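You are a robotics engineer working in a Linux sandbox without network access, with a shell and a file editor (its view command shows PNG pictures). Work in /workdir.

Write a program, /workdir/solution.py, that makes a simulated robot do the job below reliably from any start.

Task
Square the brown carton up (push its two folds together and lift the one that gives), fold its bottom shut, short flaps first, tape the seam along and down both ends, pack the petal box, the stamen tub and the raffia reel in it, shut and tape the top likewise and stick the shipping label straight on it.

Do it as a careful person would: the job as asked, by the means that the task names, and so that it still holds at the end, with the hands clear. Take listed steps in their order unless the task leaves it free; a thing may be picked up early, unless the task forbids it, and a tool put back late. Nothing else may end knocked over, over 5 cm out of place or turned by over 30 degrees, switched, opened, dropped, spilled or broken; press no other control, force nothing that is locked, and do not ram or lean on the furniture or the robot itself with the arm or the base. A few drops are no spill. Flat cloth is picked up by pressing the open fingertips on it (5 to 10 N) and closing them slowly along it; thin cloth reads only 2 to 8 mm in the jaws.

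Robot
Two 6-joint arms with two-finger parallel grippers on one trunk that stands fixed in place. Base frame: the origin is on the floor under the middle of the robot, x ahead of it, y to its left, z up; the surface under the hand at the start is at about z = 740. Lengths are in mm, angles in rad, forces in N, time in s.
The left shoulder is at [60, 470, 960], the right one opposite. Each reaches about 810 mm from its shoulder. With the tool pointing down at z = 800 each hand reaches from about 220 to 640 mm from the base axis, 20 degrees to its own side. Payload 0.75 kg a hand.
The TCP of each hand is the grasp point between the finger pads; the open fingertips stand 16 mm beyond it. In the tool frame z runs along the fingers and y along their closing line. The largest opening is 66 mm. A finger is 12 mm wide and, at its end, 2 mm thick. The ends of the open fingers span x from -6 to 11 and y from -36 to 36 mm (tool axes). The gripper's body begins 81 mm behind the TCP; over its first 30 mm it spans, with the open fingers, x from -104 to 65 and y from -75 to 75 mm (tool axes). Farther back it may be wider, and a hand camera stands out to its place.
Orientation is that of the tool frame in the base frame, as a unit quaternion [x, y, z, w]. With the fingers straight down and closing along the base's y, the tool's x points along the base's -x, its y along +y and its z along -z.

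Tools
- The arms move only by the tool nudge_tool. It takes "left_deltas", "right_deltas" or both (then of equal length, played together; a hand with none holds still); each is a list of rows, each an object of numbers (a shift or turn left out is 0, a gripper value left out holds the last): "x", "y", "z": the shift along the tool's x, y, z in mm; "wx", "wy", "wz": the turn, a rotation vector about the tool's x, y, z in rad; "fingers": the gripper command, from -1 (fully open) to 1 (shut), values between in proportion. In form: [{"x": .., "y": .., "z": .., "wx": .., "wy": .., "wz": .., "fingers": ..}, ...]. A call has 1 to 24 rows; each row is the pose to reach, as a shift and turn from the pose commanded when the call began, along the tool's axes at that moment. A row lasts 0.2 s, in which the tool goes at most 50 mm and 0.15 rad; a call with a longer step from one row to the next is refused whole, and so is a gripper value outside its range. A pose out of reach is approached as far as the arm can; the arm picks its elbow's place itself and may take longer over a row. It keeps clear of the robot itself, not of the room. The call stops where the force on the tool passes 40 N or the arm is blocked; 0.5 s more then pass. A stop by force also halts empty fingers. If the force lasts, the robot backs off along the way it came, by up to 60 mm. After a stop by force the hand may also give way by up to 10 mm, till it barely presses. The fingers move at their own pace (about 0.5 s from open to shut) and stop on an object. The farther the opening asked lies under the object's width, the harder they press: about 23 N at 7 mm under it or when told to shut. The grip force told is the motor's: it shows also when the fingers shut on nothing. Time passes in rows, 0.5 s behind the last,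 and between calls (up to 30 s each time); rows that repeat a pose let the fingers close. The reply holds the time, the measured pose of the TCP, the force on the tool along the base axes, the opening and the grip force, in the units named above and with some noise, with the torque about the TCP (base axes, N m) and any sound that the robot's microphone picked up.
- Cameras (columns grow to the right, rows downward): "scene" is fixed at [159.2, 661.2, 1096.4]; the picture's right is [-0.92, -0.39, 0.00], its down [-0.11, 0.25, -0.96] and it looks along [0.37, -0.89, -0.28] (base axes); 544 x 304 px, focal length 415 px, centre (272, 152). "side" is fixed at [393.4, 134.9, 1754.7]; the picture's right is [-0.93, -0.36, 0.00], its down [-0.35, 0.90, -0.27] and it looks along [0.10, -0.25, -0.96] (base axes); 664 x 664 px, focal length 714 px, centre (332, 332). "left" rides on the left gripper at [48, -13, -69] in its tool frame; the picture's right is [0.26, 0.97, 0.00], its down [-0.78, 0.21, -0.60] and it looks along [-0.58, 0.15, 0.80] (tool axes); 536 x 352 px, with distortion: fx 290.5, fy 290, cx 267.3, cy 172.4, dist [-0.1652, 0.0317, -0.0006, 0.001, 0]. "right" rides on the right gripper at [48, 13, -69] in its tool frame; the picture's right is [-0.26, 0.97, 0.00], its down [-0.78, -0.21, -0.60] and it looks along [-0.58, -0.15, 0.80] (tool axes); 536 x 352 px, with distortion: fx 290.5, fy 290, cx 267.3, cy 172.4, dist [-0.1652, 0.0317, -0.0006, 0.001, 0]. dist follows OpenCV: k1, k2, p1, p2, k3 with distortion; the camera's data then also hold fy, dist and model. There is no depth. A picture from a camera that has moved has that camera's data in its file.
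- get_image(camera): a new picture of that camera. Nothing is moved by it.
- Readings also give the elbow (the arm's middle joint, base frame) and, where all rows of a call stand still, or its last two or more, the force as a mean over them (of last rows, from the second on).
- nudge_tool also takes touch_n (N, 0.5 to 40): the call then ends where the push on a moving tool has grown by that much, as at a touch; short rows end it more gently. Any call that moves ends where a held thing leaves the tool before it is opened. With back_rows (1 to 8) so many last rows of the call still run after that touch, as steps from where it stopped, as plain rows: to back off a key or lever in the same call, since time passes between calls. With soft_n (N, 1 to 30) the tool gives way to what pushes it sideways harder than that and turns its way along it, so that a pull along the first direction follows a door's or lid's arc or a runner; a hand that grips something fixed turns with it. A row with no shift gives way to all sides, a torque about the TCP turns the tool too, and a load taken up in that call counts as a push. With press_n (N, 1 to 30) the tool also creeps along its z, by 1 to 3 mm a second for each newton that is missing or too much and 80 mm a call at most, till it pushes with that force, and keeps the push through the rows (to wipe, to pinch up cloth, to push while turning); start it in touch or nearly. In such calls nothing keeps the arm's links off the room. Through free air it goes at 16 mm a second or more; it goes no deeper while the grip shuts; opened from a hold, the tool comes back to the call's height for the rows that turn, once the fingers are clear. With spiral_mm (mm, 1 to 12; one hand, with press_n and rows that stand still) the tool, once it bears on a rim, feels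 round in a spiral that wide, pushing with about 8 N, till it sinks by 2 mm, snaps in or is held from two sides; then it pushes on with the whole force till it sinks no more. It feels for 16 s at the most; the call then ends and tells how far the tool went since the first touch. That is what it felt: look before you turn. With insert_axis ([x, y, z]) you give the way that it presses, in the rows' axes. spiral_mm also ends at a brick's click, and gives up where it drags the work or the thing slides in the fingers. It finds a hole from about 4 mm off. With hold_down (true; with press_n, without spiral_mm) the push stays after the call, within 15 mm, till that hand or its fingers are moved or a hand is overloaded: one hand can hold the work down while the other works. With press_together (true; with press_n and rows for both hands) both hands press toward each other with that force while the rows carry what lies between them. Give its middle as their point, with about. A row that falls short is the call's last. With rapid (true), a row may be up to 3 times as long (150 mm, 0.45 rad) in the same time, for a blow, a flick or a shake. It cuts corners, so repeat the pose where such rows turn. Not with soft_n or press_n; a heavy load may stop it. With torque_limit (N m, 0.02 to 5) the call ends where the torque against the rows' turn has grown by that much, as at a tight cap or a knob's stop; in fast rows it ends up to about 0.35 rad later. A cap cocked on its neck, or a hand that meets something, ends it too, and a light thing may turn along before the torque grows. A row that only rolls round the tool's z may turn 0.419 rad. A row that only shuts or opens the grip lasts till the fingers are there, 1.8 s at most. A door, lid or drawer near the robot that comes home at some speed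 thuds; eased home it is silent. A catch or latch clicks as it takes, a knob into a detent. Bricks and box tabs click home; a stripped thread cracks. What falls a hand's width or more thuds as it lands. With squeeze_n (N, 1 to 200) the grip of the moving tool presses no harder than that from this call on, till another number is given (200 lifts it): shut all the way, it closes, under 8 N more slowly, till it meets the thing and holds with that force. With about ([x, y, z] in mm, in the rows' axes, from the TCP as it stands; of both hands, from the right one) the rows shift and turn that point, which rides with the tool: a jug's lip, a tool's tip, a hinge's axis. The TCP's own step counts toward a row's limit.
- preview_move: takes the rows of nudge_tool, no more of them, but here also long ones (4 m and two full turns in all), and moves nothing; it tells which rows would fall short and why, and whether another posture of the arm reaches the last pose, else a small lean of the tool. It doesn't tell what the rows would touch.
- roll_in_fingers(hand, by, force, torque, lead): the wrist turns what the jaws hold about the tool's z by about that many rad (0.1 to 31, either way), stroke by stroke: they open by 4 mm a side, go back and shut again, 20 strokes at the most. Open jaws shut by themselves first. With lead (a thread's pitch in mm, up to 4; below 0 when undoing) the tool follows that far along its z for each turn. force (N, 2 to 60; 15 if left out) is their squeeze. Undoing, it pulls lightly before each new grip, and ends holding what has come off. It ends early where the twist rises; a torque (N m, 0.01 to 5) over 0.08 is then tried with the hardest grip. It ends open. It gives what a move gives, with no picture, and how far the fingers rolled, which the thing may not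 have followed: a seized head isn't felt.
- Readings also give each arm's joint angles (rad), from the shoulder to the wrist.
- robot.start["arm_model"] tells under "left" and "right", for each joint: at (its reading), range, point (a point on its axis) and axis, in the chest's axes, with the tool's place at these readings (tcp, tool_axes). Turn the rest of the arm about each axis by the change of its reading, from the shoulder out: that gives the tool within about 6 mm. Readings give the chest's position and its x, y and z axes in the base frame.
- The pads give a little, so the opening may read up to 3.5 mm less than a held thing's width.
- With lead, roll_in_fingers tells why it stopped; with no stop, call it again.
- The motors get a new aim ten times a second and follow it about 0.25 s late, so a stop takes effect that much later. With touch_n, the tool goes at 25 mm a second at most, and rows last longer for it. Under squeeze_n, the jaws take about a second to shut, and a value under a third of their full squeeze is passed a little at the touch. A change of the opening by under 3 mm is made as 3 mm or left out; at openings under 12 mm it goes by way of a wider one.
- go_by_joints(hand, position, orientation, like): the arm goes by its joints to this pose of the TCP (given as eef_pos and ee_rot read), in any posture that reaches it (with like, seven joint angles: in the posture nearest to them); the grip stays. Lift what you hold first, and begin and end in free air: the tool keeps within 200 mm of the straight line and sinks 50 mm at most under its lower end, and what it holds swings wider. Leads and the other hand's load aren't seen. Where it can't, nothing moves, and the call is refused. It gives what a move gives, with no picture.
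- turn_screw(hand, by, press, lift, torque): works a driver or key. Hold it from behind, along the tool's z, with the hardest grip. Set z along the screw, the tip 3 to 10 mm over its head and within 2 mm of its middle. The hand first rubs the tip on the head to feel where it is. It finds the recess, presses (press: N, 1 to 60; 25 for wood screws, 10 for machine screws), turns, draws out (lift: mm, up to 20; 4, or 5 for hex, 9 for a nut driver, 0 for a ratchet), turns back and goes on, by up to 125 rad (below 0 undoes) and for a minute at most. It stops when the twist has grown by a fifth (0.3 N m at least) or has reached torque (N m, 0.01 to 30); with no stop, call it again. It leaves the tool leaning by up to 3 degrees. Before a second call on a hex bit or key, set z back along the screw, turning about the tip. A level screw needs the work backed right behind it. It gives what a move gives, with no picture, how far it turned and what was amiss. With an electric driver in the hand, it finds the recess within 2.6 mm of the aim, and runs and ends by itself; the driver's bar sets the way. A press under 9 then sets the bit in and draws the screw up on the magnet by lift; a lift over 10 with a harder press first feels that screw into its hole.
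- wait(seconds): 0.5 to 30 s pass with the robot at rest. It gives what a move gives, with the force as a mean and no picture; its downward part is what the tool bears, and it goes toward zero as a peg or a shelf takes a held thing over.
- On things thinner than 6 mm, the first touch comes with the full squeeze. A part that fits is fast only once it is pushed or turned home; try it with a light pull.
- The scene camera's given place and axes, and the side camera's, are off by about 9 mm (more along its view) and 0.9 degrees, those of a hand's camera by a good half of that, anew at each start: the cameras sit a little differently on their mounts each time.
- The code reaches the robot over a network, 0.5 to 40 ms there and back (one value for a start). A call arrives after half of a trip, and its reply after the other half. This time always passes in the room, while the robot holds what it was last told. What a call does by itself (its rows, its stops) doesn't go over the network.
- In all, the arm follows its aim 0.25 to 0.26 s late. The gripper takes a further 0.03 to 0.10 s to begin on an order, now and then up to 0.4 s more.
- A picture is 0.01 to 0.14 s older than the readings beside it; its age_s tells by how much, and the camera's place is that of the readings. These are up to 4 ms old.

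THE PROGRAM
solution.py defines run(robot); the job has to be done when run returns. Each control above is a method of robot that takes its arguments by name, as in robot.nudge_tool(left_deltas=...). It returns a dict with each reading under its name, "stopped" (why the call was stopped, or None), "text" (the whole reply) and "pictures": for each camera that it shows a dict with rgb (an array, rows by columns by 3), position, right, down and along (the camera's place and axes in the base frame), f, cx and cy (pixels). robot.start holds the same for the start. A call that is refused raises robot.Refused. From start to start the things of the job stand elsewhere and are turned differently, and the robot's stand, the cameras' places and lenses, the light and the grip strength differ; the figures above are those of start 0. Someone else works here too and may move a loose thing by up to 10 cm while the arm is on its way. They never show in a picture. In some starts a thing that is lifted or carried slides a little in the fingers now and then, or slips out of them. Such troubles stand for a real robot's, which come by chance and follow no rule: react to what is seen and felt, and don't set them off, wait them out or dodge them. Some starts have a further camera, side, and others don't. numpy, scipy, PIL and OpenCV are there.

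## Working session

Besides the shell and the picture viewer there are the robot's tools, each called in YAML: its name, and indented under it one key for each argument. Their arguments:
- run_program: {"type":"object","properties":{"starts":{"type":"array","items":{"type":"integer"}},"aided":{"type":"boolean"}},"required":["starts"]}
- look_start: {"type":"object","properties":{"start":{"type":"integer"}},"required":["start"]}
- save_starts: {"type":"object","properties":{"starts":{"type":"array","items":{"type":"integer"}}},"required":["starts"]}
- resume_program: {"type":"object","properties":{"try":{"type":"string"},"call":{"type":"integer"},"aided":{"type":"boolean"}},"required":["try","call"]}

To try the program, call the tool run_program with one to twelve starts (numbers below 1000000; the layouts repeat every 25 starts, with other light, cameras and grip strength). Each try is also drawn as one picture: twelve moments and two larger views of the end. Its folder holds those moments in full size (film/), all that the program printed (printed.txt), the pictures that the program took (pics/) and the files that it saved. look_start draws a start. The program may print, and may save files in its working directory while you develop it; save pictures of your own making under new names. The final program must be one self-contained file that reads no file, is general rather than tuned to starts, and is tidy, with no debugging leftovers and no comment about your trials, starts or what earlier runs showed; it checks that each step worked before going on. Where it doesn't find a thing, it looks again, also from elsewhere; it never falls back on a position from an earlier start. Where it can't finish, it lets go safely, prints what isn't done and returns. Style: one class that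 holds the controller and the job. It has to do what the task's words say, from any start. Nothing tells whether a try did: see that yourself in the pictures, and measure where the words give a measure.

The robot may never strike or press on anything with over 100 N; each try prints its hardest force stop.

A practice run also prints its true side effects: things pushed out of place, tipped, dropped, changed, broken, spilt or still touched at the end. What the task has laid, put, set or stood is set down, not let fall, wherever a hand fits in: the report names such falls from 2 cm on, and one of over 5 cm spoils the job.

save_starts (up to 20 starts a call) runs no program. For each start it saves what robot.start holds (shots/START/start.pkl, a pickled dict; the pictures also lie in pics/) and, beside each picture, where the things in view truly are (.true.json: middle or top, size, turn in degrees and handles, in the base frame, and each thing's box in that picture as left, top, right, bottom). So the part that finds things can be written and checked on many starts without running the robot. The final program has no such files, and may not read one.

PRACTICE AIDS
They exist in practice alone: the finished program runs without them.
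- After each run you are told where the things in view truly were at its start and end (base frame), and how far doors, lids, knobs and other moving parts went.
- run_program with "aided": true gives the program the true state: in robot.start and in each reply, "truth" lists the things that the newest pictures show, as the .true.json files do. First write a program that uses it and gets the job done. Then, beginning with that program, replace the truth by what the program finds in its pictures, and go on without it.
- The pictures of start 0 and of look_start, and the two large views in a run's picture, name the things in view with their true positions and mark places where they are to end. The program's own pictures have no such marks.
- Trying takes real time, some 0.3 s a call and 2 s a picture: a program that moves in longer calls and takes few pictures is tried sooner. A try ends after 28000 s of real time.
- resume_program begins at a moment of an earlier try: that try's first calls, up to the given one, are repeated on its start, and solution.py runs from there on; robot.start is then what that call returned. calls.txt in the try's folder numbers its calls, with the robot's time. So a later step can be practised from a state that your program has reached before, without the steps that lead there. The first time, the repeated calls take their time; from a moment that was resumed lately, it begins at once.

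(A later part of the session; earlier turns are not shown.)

```bash
cd /workdir; for s in 300 301 302 303 304 305 306 307 311 318 319 323; do echo "--- $s"; grep -E "MISHAP|TRACE|^ wall|^ taped|^ label|fallen|righting|thud|^== (9|12)" runs/133_start$s/out.txt | sed -E 's/np\.float(32|64)\(([-0-9]+)\.[0-9]*\)/\2/g; s/array//g' | cut -c1-230 | awk '/^ (wall|taped)/{printf "%s |", $0; next} {print ""; print}' | grep -v '^$'; echo; done
```

```text
--- 300
 taped 0 2 109 | wall 3 41 | taped 0 2 109 | wall 3 41 |
== 9 pack [907] t=972 w 92 B 90 90 90 90 T 1 -0 0 0 (456,-285,792 -177 90) | reel 527,-160,773 -88 | tub 523,-225,776 -100 | box 428,-198,767 4 tilt 3 | label 615,104,815 -88
MISHAP a short flap does not go down ['fold_shut', 'crease', 'press_short_flap']
MISHAP a short flap does not go down ['fold_shut', 'crease', 'press_short_flap']
 taped 0 2 98 | wall 3 41 | taped 0 2 109 | wall 3 41 |
 label grip (0, -90)
 label [ 0.2  5.4 -0.5]
== 12 label [1383] t=1523 w 92 B 90 ? 90 ? T 90 90 90 90 (494,-51,792 -22 90) | reel 376,-131,773 65 | tub 408,-75,776 54 | box 481,-141,766 157 tilt 3 | label 459,-87,845 -111

--- 301
 taped 0 2 109 | wall 3 41 | taped 0 2 109 | wall 3 41 |
== 9 pack [792] t=849 w 90 B 90 90 90 90 T 1 -0 0 1 (410,-287,792 -177 90) | reel 478,-157,773 -82 | tub 476,-227,776 -139 | box 379,-200,767 -176 tilt 3 | label 582,106,815 -65
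 taped 0 2 98 | wall 3 41 | taped 0 2 98 | wall 3 49 |
 label grip (-30, -90)
 label [-3.3  0.7 -1.9]
== 12 label [1172] t=1295 w 90 B 90 ? 90 ? T 90 90 90 90 (446,-58,792 -19 90) | reel 334,-151,773 76 | tub 362,-87,776 19 | box 441,-149,766 -19 tilt 3 | label 413,-95,845 -111

--- 302
MISHAP an arm was stopped on its way ['fold_shut', 'flatten_left_flap', 'settle', 'move', 'move', 'check_stop']
 taped 0 2 98 | wall 3 57 | taped 0 2 109 | wall 3 57 |
== 9 pack [957] t=1063 w 90 B 90 90 90 90 T 0 0 0 -0 (410,-285,792 -174 90) | reel 468,-160,773 -60 | tub 480,-219,776 -111 | box 379,-201,767 -174 tilt 3 | label 548,57,815 -92
 taped 0 2 98 | wall 3 57 | taped 0 2 109 | wall 3 57 |
 label grip (0, -90)
 label [1.9 6.4 0.4]
== 12 label [1337] t=1522 w 90 B ? 90 90 ? T 90 90 90 90 (450,-47,792 -21 90) | reel 342,-125,773 89 | tub 375,-59,776 32 | box 441,-131,766 -21 tilt 3 | label 418,-83,845 -110 | gun 454,-622,769 0

--- 303
 taped 0 2 98 | wall 3 49 | taped 0 2 98 | wall 2 81 | wall 3 49 |
== 9 pack [964] t=1028 w 90 B 90 90 90 90 T 1 0 0 -0 (453,-285,792 -177 90) | reel 519,-158,773 62 | tub 517,-222,776 -139 | box 422,-197,767 -176 tilt 3 | label 649,105,815 -90
 taped 0 2 98 | wall 3 49 | taped 0 2 98 | wall 3 41 |
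 label grip (0, 90)
 label [-0.4  4.2  0.3]
== 12 label [1345] t=1474 w 90 B 90 90 90 ? T 90 90 90 90 (489,-50,792 -20 90) | reel 377,-136,773 -144 | tub 405,-79,776 17 | box 482,-142,766 -20 tilt 3 | label 458,-87,845 -110 | gun 557,-575,769 0

--- 304
 taped 0 2 -12 | taped 3 2 109 | wall 3 49 | taped 0 2 109 | wall 3 41 |
== 9 pack [889] t=989 w 91 B 90 90 90 90 T -1 -0 0 -0 (416,-360,792 -176 90) | reel 476,-238,773 -141 | tub 485,-292,776 -110 | box 386,-268,766 4 tilt 3 | label 535,132,815 -56
 taped 0 2 98 | wall 3 41 | taped 0 2 109 | wall 3 41 |
 label grip (-30, -90)
 label [-6.5 -1.  -2.1]
== 12 label [1266] t=1440 w 91 B 90 ? 90 ? T 90 90 90 90 (455,-55,792 -20 90) | reel 351,-142,773 14 | tub 366,-89,776 46 | box 445,-151,766 158 tilt 3 | label 418,-93,845 -112 | gun 465,-571,769 -22

--- 305
MISHAP a place is out of the right arm's reach ['stiffen', 'carry_box', 'back_off', 'move', 'move', 'rows', 'stations']
 taped 0 2 109 | wall 3 49 | taped 0 2 109 | wall 3 41 |
== 9 pack [930] t=1017 w 90 B 90 90 90 90 T 0 0 0 0 (414,-287,792 -176 90) | reel 478,-163,773 -65 | tub 478,-231,776 -128 | box 383,-201,767 5 tilt 3 | label 590,54,815 -89
 taped 0 2 98 | wall 3 41 | taped 0 2 98 | wall 3 41 |
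 label grip (-15, -90)
 label [ 1.8  9.4 -1.5]
== 12 label [1313] t=1466 w 90 B 90 ? 90 ? T 90 90 90 90 (455,-52,792 -20 90) | reel 347,-138,773 90 | tub 375,-76,776 27 | box 448,-143,766 160 tilt 3 | label 422,-87,845 -111 | gun 508,-623,769 -13

--- 306
MISHAP an arm was stopped on its way ['square', 'open_out', 'break_open', 'move', 'move', 'check_stop']
 taped 0 2 98 | wall 3 49 | taped 0 2 -1 | taped 3 2 109 | wall 3 41 |
== 9 pack [968] t=1042 w 90 B 90 90 90 90 T 0 1 0 0 (413,-285,792 -174 90) | reel 477,-158,773 -74 | tub 476,-229,776 -82 | box 383,-200,767 5 | label 562,56,815 -89
 taped 0 2 109 | wall 3 41 | taped 0 2 98 | wall 2 73 | wall 3 49 |
 label grip (0, -90)
 label [ 1.4  9.6 -0.5]
== 12 label [1399] t=1547 w 90 B 90 ? 90 ? T 90 90 90 90 (455,-53,792 -20 90) | reel 342,-140,773 80 | tub 376,-69,776 69 | box 447,-137,767 161 | label 423,-84,845 -110 | gun 488,-577,769 -3

--- 307
 taped 0 2 120 | wall 3 41 | taped 0 2 109 | wall 3 41 |
== 9 pack [875] t=953 w 89 B 90 90 90 90 T 0 0 0 -0 (416,-289,792 -176 90) | reel 476,-163,773 -160 | tub 483,-226,776 -133 | box 381,-200,767 4 tilt 3 | label 567,79,815 -70
 taped 0 2 109 | wall 3 41 | taped 0 2 109 | wall 3 41 |
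 label grip (-30, -90)
 label [-1.2  2.6 -1.7]
== 12 label [1250] t=1400 w 89 B 90 ? 90 ? T 90 90 90 90 (449,-57,792 -21 90) | reel 341,-145,773 -6 | tub 362,-85,776 22 | box 442,-153,767 158 tilt 3 | label 417,-93,845 -112 | gun 467,-549,769 -6

--- 311
 taped 0 2 98 | wall 3 49 | taped 0 2 109 | wall 3 41 |
== 9 pack [855] t=940 w 91 B 90 90 90 ? T 0 0 0 0 (445,-282,792 -175 90) | reel 510,-154,773 -25 | tub 516,-226,776 -150 | box 415,-197,767 5 | label 622,204,815 -103
 taped 0 2 98 | wall 3 49 | taped 0 2 54 | taped 3 2 98 | wall 3 41 |
 label grip (0, 90)
 label [ 2.1  5.9 -0.3]
== 12 label [1240] t=1404 w 91 B 90 90 90 ? T 90 90 90 90 (490,-56,792 -21 90) | reel 375,-142,773 129 | tub 402,-74,776 4 | box 479,-146,766 158 tilt 3 | label 459,-89,846 -110

--- 318
 taped 0 2 109 | wall 3 41 | taped 0 2 109 | wall 3 41 |
== 9 pack [865] t=924 w 90 B 90 90 90 90 T 0 0 0 0 (404,-287,792 -177 90) | reel 470,-164,773 -63 | tub 469,-227,776 -134 | box 376,-200,767 -177 tilt 3 | label 503,118,815 -88
 taped 0 2 98 | wall 3 41 | taped 0 2 109 | wall 3 49 |
 label grip (-30, 90)
 label [ 1.2  5.5 -2. ]
== 12 label [1250] t=1366 w 90 B 90 ? 90 ? T 90 90 90 90 (451,-51,792 -21 90) | reel 339,-135,773 93 | tub 368,-78,776 22 | box 440,-143,766 -22 tilt 3 | label 420,-86,845 -113 | gun 493,-573,769 -16

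--- 319
MISHAP an arm was stopped on its way ['square', 'open_out', 'break_open', 'move', 'move', 'check_stop']
  TEXT 164 ['heard: thud']
 taped 0 2 109 | wall 3 65 | taped 0 2 109 | wall 3 41 |
== 9 pack [869] t=946 w 90 B 90 90 90 90 T 1 0 0 0 (402,-288,792 -175 90) | reel 468,-156,773 -58 | tub 473,-232,776 -143 | box 370,-198,767 5 | label 499,105,815 -90
 taped 0 2 98 | wall 3 41 | taped 0 2 109 | wall 3 41 |
 label grip (-30, 90)
 label [ 0.9  1.7 -1. ]
== 12 label [1247] t=1394 w 90 B 90 ? 90 ? T 90 90 90 90 (446,-55,792 -19 90) | reel 332,-147,773 98 | tub 359,-76,776 12 | box 439,-149,767 161 | label 418,-90,845 -111 | gun 415,-573,769 1

--- 323
 taped 0 2 98 | wall 3 49 | taped 0 2 109 | wall 3 41 |
== 9 pack [859] t=950 w 91 B 90 90 90 90 T 0 1 0 -0 (402,-285,792 -177 90) | reel 470,-156,773 -55 | tub 472,-223,776 -124 | box 376,-198,767 4 | label 585,87,815 -60
 taped 0 2 98 | wall 3 41 | taped 0 2 98 | wall 3 41 |
 label grip (-30, -90)
 label [-1.1  5.9 -2.4]
== 12 label [1242] t=1408 w 91 B 90 ? 90 ? T 90 90 90 90 (448,-53,792 -21 90) | reel 332,-143,773 100 | tub 360,-79,776 31 | box 437,-144,767 159 | label 414,-87,845 -113
```

View /workdir/runs/133_start323/film.png

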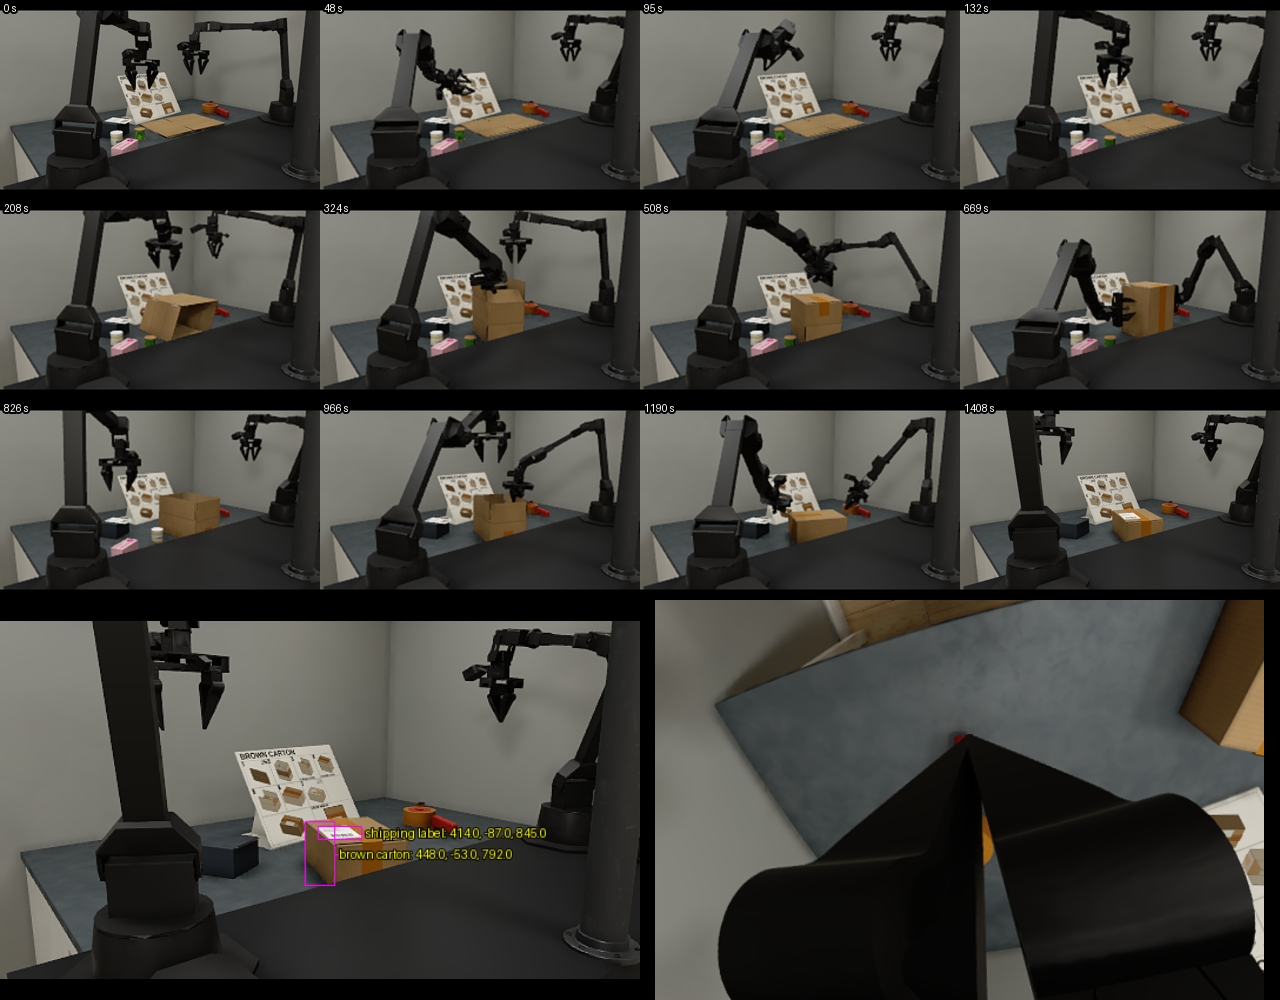

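```bash
cd /workdir; ls runs/133_start323/film; cp -r dev/job tmp/job_133
```

```text
00_0s.png
01_48s.png
02_95s.png
03_132s.png
04_208s.png
05_324s.png
06_508s.png
07_669s.png
08_826s.png
09_966s.png
10_1190s.png
11_1408s.png
```

```bash
cd /workdir; f(){ grep -vE "^  s|^ last" runs/133_start$1/out.txt | sed -E 's/np\.float(32|64)\(([-0-9]+)\.[0-9]*\)/\2/g; s/array//g' | cut -c1-200 | grep -B$2 -A$3 MISHAP; }; echo 300; f 300 9 5; echo 302; f 302 8 4; echo 305; f 305 8 8; echo 306; f 306 5 3; echo 319; f 319 5 22
```

```text
300
  pinch [12.9 -2.1 58.6] [  0.  -15.1   0.1]
[926] l p=468,116,1036 e=0,1,0 F=-6,3,-1 r p=425,-219,902 e=0,2,0 F=-4,-5,0 w=2.3 w 92 B 90 ? 90 90 T -2 -0 0 0 (421,-213,793 161 90)
[934] l p=307,-138,921 e=0,0,2 F=-4,10,1 r p=424,-225,902 e=0,0,0 F=4,2,-2 w=2.3 w 92 B 90 90 90 90 T -4 -0 0 6 (421,-215,792 161 90)
[936] l p=321,-145,916 e=-3,-2,2 F=-6,12,2 r p=428,-226,901 e=3,-3,0 F=-2,-7,-2 w=2.3 w 92 B 90 90 90 90 T -3 -0 0 16 (424,-217,793 160 90)
[938] l p=335,-151,909 e=-5,-2,4 F=-7,12,3 r p=430,-221,902 e=4,-4,0 F=0,-8,-2 w=2.3 w 92 B 90 ? 90 90 T 1 -0 0 29 (425,-217,793 160 90)
[940] l p=348,-157,901 e=-4,-3,8 F=-11,17,7 r p=432,-221,902 e=5,-5,0 F=-1,-10,-4 w=2.6 w 92 B 90 ? 90 90 T 1 -0 0 44 (427,-217,793 160 90)
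[942] l p=354,-159,893 e=-1,-4,17 F=-7,10,11 r p=432,-221,902 e=5,-5,0 F=-1,-9,-2 w=2.6 w 92 B 90 90 90 90 T 1 -0 0 54 (427,-217,792 160 90)
[944] l p=358,-161,886 e=2,-6,27 F=-3,5,15 r p=432,-222,901 e=5,-5,-1 F=-1,-7,-1 w=2.6 w 92 B 90 90 90 ? T 1 -0 0 63 (427,-217,792 160 90)
[946] l p=363,-162,875 e=5,-7,32 F=-3,7,17 r p=432,-221,901 e=5,-5,0 F=-1,-6,1 w=2.6 w 92 B 90 90 90 ? T 1 -0 0 74 (427,-217,792 160 90)
MISHAP a short flap does not go down ['fold_shut', 'crease', 'press_short_flap']
[947] l p=363,-162,875 e=5,-7,32 F=-3,7,17 r p=432,-221,901 e=5,-5,0 F=-1,-6,1 w=2.6 w 92 B 90 90 90 ? T 1 -0 0 74 (427,-217,792 160 90)
  TEXT 948 ["left hand out of reach, approached as far as the arm can: row 1 (row 1: the arm can't take that pose from this posture; short by 0.0 mm and 0.087 rad)"]
[948] l p=356,-166,874 e=0,0,0 F=-2,4,2 r p=431,-219,902 e=4,-2,0 F=0,-5,-1 w=2.6 
  lags [ 7.1 15.4]
  pinch [13.5 -0.3 59.9] [  0.1 -15.3   0.6]
[977] l p=468,115,1037 e=1,1,1 F=-5,3,0 r p=429,-216,903 e=-1,0,0 F=4,3,-2 w=2.3 w 92 B 90 90 90 90 T 1 -0 0 43 (422,-211,793 159 90)
[983] l p=327,-135,918 e=6,2,1 F=-3,10,0 r p=427,-224,903 e=-1,-1,1 F=6,4,-1 w=2.3 w 92 B 90 ? 90 90 T -4 -0 0 43 (421,-214,792 160 90)
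[985] l p=341,-140,912 e=5,2,0 F=-2,10,1 r p=429,-220,904 e=0,-1,1 F=-6,-6,-1 w=2.3 w 92 B 90 ? 90 90 T 0 -0 0 43 (421,-213,793 160 90)
[987] l p=352,-146,903 e=3,2,1 F=-7,12,2 r p=433,-219,903 e=2,-4,0 F=-4,-6,-2 w=2.6 w 92 B 90 ? 90 90 T 1 -0 0 44 (425,-215,793 161 90)
[989] l p=360,-151,894 e=1,0,5 F=-9,15,6 r p=434,-221,903 e=3,-6,0 F=-1,-8,-2 w=2.6 w 92 B 90 90 90 90 T 1 -0 0 55 (426,-216,793 161 90)
[991] l p=364,-155,890 e=4,-2,18 F=-2,-2,11 r p=435,-221,903 e=4,-6,0 F=-2,-8,1 w=2.6 w 92 B 90 90 90 ? T 1 -0 0 61 (427,-217,792 161 90)
[993] l p=368,-155,882 e=6,-2,24 F=0,3,15 r p=435,-221,903 e=4,-6,0 F=-2,-7,2 w=2.6 w 92 B 90 90 90 ? T 1 -0 0 69 (427,-217,792 161 90)
[995] l p=370,-156,874 e=7,-3,31 F=-2,7,16 r p=434,-222,903 e=3,-6,0 F=-2,-6,4 w=2.6 w 92 B 90 90 90 ? T 1 -0 0 76 (427,-217,792 161 90)
MISHAP a short flap does not go down ['fold_shut', 'crease', 'press_short_flap']
[996] l p=370,-156,874 e=7,-3,31 F=-2,7,16 r p=434,-222,903 e=3,-6,0 F=-2,-6,4 w=2.6 w 92 B 90 90 90 ? T 1 -0 0 76 (427,-217,792 161 90)
  TEXT 997 ["left hand out of reach, approached as far as the arm can: row 1 (row 1: the arm can't take that pose from this posture; short by 0.0 mm and 0.087 rad)"]
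[997] l p=365,-160,872 e=0,0,0 F=-2,0,1 r p=434,-219,903 e=3,-4,0 F=0,-5,1 w=2.6 
  lags [ 7.7 15.1]
  pinch [12.   0.9 57.8] [ -0.1 -15.2  -0.5]
302
[346] l p=377,-42,998 e=1,-1,8 F=-2,4,0 w=2.7 r p=481,-184,941 e=0,3,3 F=2,2,8 w 88 B 1 -0 98 57 T 1 1 0 ? (435,-59,880 160 90)
[357] l p=356,-84,950 e=12,5,8 F=7,-7,12 w=32.7 r p=480,-186,937 e=-1,1,-1 F=-2,-1,5 w 88 B 60 -0 102 94 T 0 ? 0 -0 (436,-61,876 159 90)
[362] l p=354,-84,948 e=10,4,7 F=6,-4,10 w=31.9 r p=466,-130,981 e=0,4,11 F=8,12,12 w 88 B 60 -0 89 95 T -0 ? 0 -0 (433,-62,876 159 90)
[364] l p=309,-75,960 e=2,-2,4 F=3,-10,-2 r p=466,-133,981 e=0,1,10 F=3,6,6 w 88 B 61 -0 89 87 T -1 ? 0 -0 (432,-64,876 159 90)
[366] l p=308,-74,959 e=1,-1,2 F=2,-8,-4 r p=465,-137,965 e=0,-1,6 F=5,6,9 w 88 B 77 -0 89 88 T 0 ? 0 -0 (434,-63,877 158 90)
[368] l p=308,-74,958 e=1,-1,2 F=3,-8,-8 w=33.1 r p=467,-140,956 e=3,-3,8 F=5,5,17 w 88 B 85 -0 90 89 T 0 ? 0 -0 (436,-63,880 158 90)
  TEXT 371 ['stopped in row 5 (left hand): the arm was blocked (hand on something outside); the commanded pose is now the measured one']
[371] l p=333,-68,934 e=0,0,0 F=0,2,-2 r p=478,-148,964 e=13,-11,16 F=-3,-3,2 
MISHAP an arm was stopped on its way ['fold_shut', 'flatten_left_flap', 'settle', 'move', 'move', 'check_stop']
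[372] l p=333,-68,934 e=0,0,0 F=0,2,-2 r p=478,-148,964 e=13,-11,16 F=-3,-3,2 w 88 B 78 -0 90 89 T 1 ? 0 -0 (458,-79,878 163 90)
  lags [0.5 0.7 0.3 0.6 0.1 2.2 6.3]
  pinch [12.   1.  55.5] [  0.  -15.2   0.3]
[403] l p=427,115,1124 e=0,1,3 F=-12,7,-6 r p=387,-221,983 e=0,0,1 F=1,0,-3 w=2.7 w 88 B 42 -3 89 84 T ? -0 0 -0 (440,-49,878 161 90)
305
== 3 square [208] t=214 w 71 B 0 0 -0 -0 T 0 0 -0 -0  | reel 462,169,765 -146 | tub 506,104,769 -87 | box 378,88,760 0 | label 590,54,815 -89
[220] l p=298,332,1111 e=-2,2,1 F=2,-1,1 r p=472,-204,1019 e=0,0,0 F=8,4,3 w=2.2 w 74 B 0 -7 -0 -0 T 2 0 -0 ? (351,-93,877 -115 83)
  lags [-1.  -3.7 -3.3 -3.6  0.3]
[227] l p=298,332,1111 e=-2,2,1 F=1,-2,2 r p=473,-204,1000 e=0,0,0 F=6,2,2 w=2.6 w 73 B 0 -2 -0 -0 T 2 0 -0 1 (347,-88,877 -115 90)
== 4 stand_up [227] t=239 w 73 B 0 -2 -0 -0 T 2 0 -0 1 (347,-88,877 -115 90) | reel 462,169,765 -146 | tub 506,104,769 -87 | box 378,88,760 0 | label 590,54,815 -89
  pinch [-4.1  1.1 72.7] [ 0.   7.3 -0.1]
[235] l p=419,104,1125 e=1,1,2 F=0,-1,2 r p=473,-204,1003 e=0,0,3 F=-2,-2,-3 w=2.6 w 74 B 0 -3 -0 -0 T ? 0 -0 1 (348,-89,877 -115 89)
[235] l p=419,104,1125 e=1,1,2 F=0,-1,2 r p=473,-204,1003 e=0,0,3 F=-2,-2,-3 w=2.6 
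MISHAP a place is out of the right arm's reach ['stiffen', 'carry_box', 'back_off', 'move', 'move', 'rows', 'stations']
[236] l p=419,104,1125 e=1,1,2 F=0,-1,2 r p=473,-204,1003 e=0,0,3 F=-2,-2,-3 w=2.6 w 74 B 0 -3 -0 -0 T ? 0 -0 1 (348,-89,877 -115 89)
[236] l p=419,104,1125 e=0,0,0 F=0,-1,2 r p=473,-204,1003 e=0,0,3 F=-2,-2,-3 w=2.6 
  lags [ 3.6 11.2]
[265] l p=502,-77,1005 e=1,2,5 F=-6,10,0 r p=478,-195,985 e=-3,1,0 F=-3,-2,4 w=2.2 w 75 B -0 -6 8 -0 T ? 0 -0 1 (341,-90,876 -115 90)
[267] l p=498,-92,1001 e=4,4,6 F=-6,12,0 r p=478,-196,986 e=-1,-1,0 F=8,2,3 w=2.6 w 82 B -0 -4 18 -0 T ? 1 -0 1 (329,-110,876 -115 90)
[269] l p=490,-107,994 e=4,3,7 F=-6,13,2 r p=473,-195,985 e=-1,-3,0 F=9,2,4 w=2.6 w 84 B -2 2 34 -0 T ? 1 -0 1 (329,-112,876 -116 90)
[271] l p=486,-119,985 e=5,3,10 F=-6,13,4 r p=472,-195,984 e=-1,-2,-1 F=6,1,2 w=2.6 w 84 B -3 2 47 -0 T ? 1 -0 1 (327,-114,876 -116 90)
[273] l p=484,-122,967 e=4,2,10 F=3,0,7 r p=472,-195,985 e=-1,-2,0 F=5,0,3 w=2.6 w 86 B -2 2 63 -0 T 1 0 -0 1 (324,-119,876 -116 90)
306
  lags [-1.9 -1.6 -0.3  4. ]
[139] l p=538,169,782 e=0,0,0 F=5,-3,-2 r p=298,-538,1111 e=-2,2,1 F=0,0,0 w 2 B 0 0 0 -0 T 0 ? 0 ? (499,-200,742 -75 0)
== 2 clear_goods [147] t=144 w 2 B ? 0 0 -0 T 0 ? 0 ? (499,-200,742 -75 0) | reel 544,165,765 -173 | tub 474,130,769 -70 | box 363,109,760 -89 | label 562,56,815 -89 | gun 490,-573,769 -4
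  TEXT 188 ['stopped in row 1 (left hand): the force on the tool passed its limit at 40 N (the readings are from after the stop); the commanded pose is now the mea']
[188] l p=452,-52,750 e=0,0,0 F=4,-3,1 r p=567,-460,766 e=0,0,0 F=1,-2,0 
MISHAP an arm was stopped on its way ['square', 'open_out', 'break_open', 'move', 'move', 'check_stop']
[189] l p=452,-52,750 e=0,0,0 F=4,-3,1 r p=567,-460,766 e=0,0,0 F=1,-2,0 w 2 B ? ? 0 -0 T 0 0 0 -0 (490,-178,742 -74 0)
[409.  408.  408.2 407.2 407.6 407.9 407.9 407.9 407.  406.6 406.8 398.9]
[234] l p=446,-33,954 e=4,2,-5 F=-2,4,-2 r p=492,-214,912 e=0,-4,-4 F=1,-5,-1 w 135 B 0 0 0 -0 T 0 0 0 0 (470,-107,843 -74 57)
319
  lags [0.9 0.7 2.3 5.5]
[137] l p=285,69,771 e=0,0,1 F=-1,2,-2 r p=297,-540,1112 e=-3,0,2 F=1,0,0 w 2 B 0 0 0 ? T 0 ? 0 ? (385,-165,742 -90 0)
== 2 clear_goods [145] t=142 w 2 B 0 0 0 ? T ? ? 0 -0 (385,-165,742 -90 0) | reel 303,174,765 -109 | tub 375,165,769 -90 | box 287,71,760 31 | label 499,105,815 -90 | gun 410,-570,769 0
  TEXT 162 ['stopped in row 1 (left hand): the force on the tool passed its limit at 40 N (the readings are from after the stop); the commanded pose is now the mea']
[162] l p=389,-33,755 e=0,0,0 F=-2,3,2 r p=387,-459,766 e=0,0,0 F=-3,-1,0 
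MISHAP an arm was stopped on its way ['square', 'open_out', 'break_open', 'move', 'move', 'check_stop']
[163] l p=389,-33,755 e=0,0,0 F=-2,3,2 r p=387,-459,766 e=0,0,0 F=-3,-1,0 w 2 B ? ? 0 -0 T 0 0 0 -0 (385,-162,742 -90 0)
  TEXT 164 ['heard: thud']
[414.4 411.1 410.9 410.5 410.5 410.2 409.2 409.1 407.2 406.5 405.2 402.2]
[208] l p=393,9,957 e=6,2,-3 F=-1,6,-4 r p=391,-180,920 e=5,-6,4 F=-6,-14,5 w 135 B ? 0 0 -0 T 0 0 0 0 (391,-64,842 -88 58)
[210] l p=396,8,942 e=9,4,12 F=1,6,10 r p=389,-240,905 e=3,-2,2 F=6,2,-2 w 115 B ? 0 0 -0 T 0 0 0 0 (393,-77,835 -89 52)
[212] l p=398,8,911 e=11,6,13 F=2,11,12 r p=389,-294,892 e=3,-2,4 F=5,-2,2 w 95 B ? 0 0 -0 T 0 0 0 0 (394,-93,820 -90 41)
[214] l p=399,10,862 e=13,9,6 F=1,13,9 r p=392,-328,891 e=6,-4,7 F=5,-4,5 w 80 B ? 0 0 -0 T 0 0 0 0 (397,-107,795 -90 27)
[216] l p=396,10,806 e=9,10,-1 F=1,9,4 r p=391,-324,905 e=5,-3,8 F=-1,-5,5 w 75 B ? 0 0 -0 T 0 0 0 0 (395,-117,769 -89 13)
[218] l p=393,8,766 e=7,8,-1 F=-4,10,3 r p=391,-310,916 e=5,-2,8 F=-1,-5,4 w 74 B 0 0 0 -0 T 0 0 0 0 (394,-122,749 -89 3)
[220] l p=387,31,756 e=0,2,-3 F=6,-6,-4 r p=390,-334,916 e=4,0,3 F=6,2,-2 w 70 B 0 0 0 -0 T 0 ? 0 0 (392,-123,742 -88 0)
== 3 square [229] t=229 w 69 B 0 0 0 -0 T ? 0 0 0 (392,-123,742 -88 0) | reel 303,174,765 -109 | tub 374,178,769 -92 | box 287,71,760 31 | label 499,105,815 -90
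[240] l p=298,333,1111 e=-2,3,1 F=2,0,0 r p=473,-205,1005 e=0,0,0 F=2,2,2 w=2.4 w 74 B 0 -2 0 -0 T 1 0 0 0 (343,-93,900 -115 89)
  lags [-1.2 -0.7  0.1 -0.4 -0.9  1.2  2.6]
[249] l p=298,333,1111 e=-2,3,1 F=2,-1,1 r p=473,-205,980 e=0,0,0 F=-2,-1,-1 w=2.4 w 74 B 0 -2 0 -0 T ? 0 0 0 (342,-92,877 -115 90)
== 4 stand_up [249] t=253 w 74 B 0 -2 0 -0 T ? 0 0 0 (342,-92,877 -115 90) | reel 303,174,765 -109 | tub 374,178,769 -92 | box 287,71,760 31 | label 499,105,815 -90
  pinch [ 2.   4.6 52.4] [  0.  -10.5   0.5]
[257] l p=419,103,1125 e=1,1,3 F=-4,3,-3 r p=473,-205,980 e=0,0,0 F=0,0,-1 w=2.4 w 74 B 0 -2 0 -0 T ? 0 0 0 (342,-93,876 -115 90)
[266] l p=507,-83,1007 e=2,1,7 F=-7,11,0 r p=476,-207,981 e=1,-1,1 F=-5,-4,-2 w=2.4 w 78 B 0 -3 9 -0 T ? 0 0 0 (335,-103,883 -115 92)
[268] l p=500,-97,1003 e=3,3,7 F=-6,11,0 r p=476,-208,980 e=2,-3,0 F=9,1,2 w=2.4 w 87 B 0 -2 17 -0 T ? 0 0 0 (320,-129,880 -115 91)
[270] l p=495,-111,996 e=5,4,8 F=-6,13,1 r p=471,-207,980 e=2,-4,0 F=7,-1,3 w=2.4 w 92 B 0 1 29 -0 T ? 1 0 0 (313,-144,876 -114 90)
[272] l p=490,-123,989 e=6,4,14 F=-4,12,5 r p=471,-208,980 e=2,-5,0 F=7,0,2 w=2.6 w 92 B 0 1 42 -0 T ? 1 0 0 (314,-143,876 -115 90)
[274] l p=481,-131,966 e=-2,-1,10 F=3,0,6 r p=469,-205,979 e=0,-2,0 F=6,3,1 w=2.4 w 91 B 0 2 65 -0 T ? -0 0 0 (313,-140,876 -114 90)
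```

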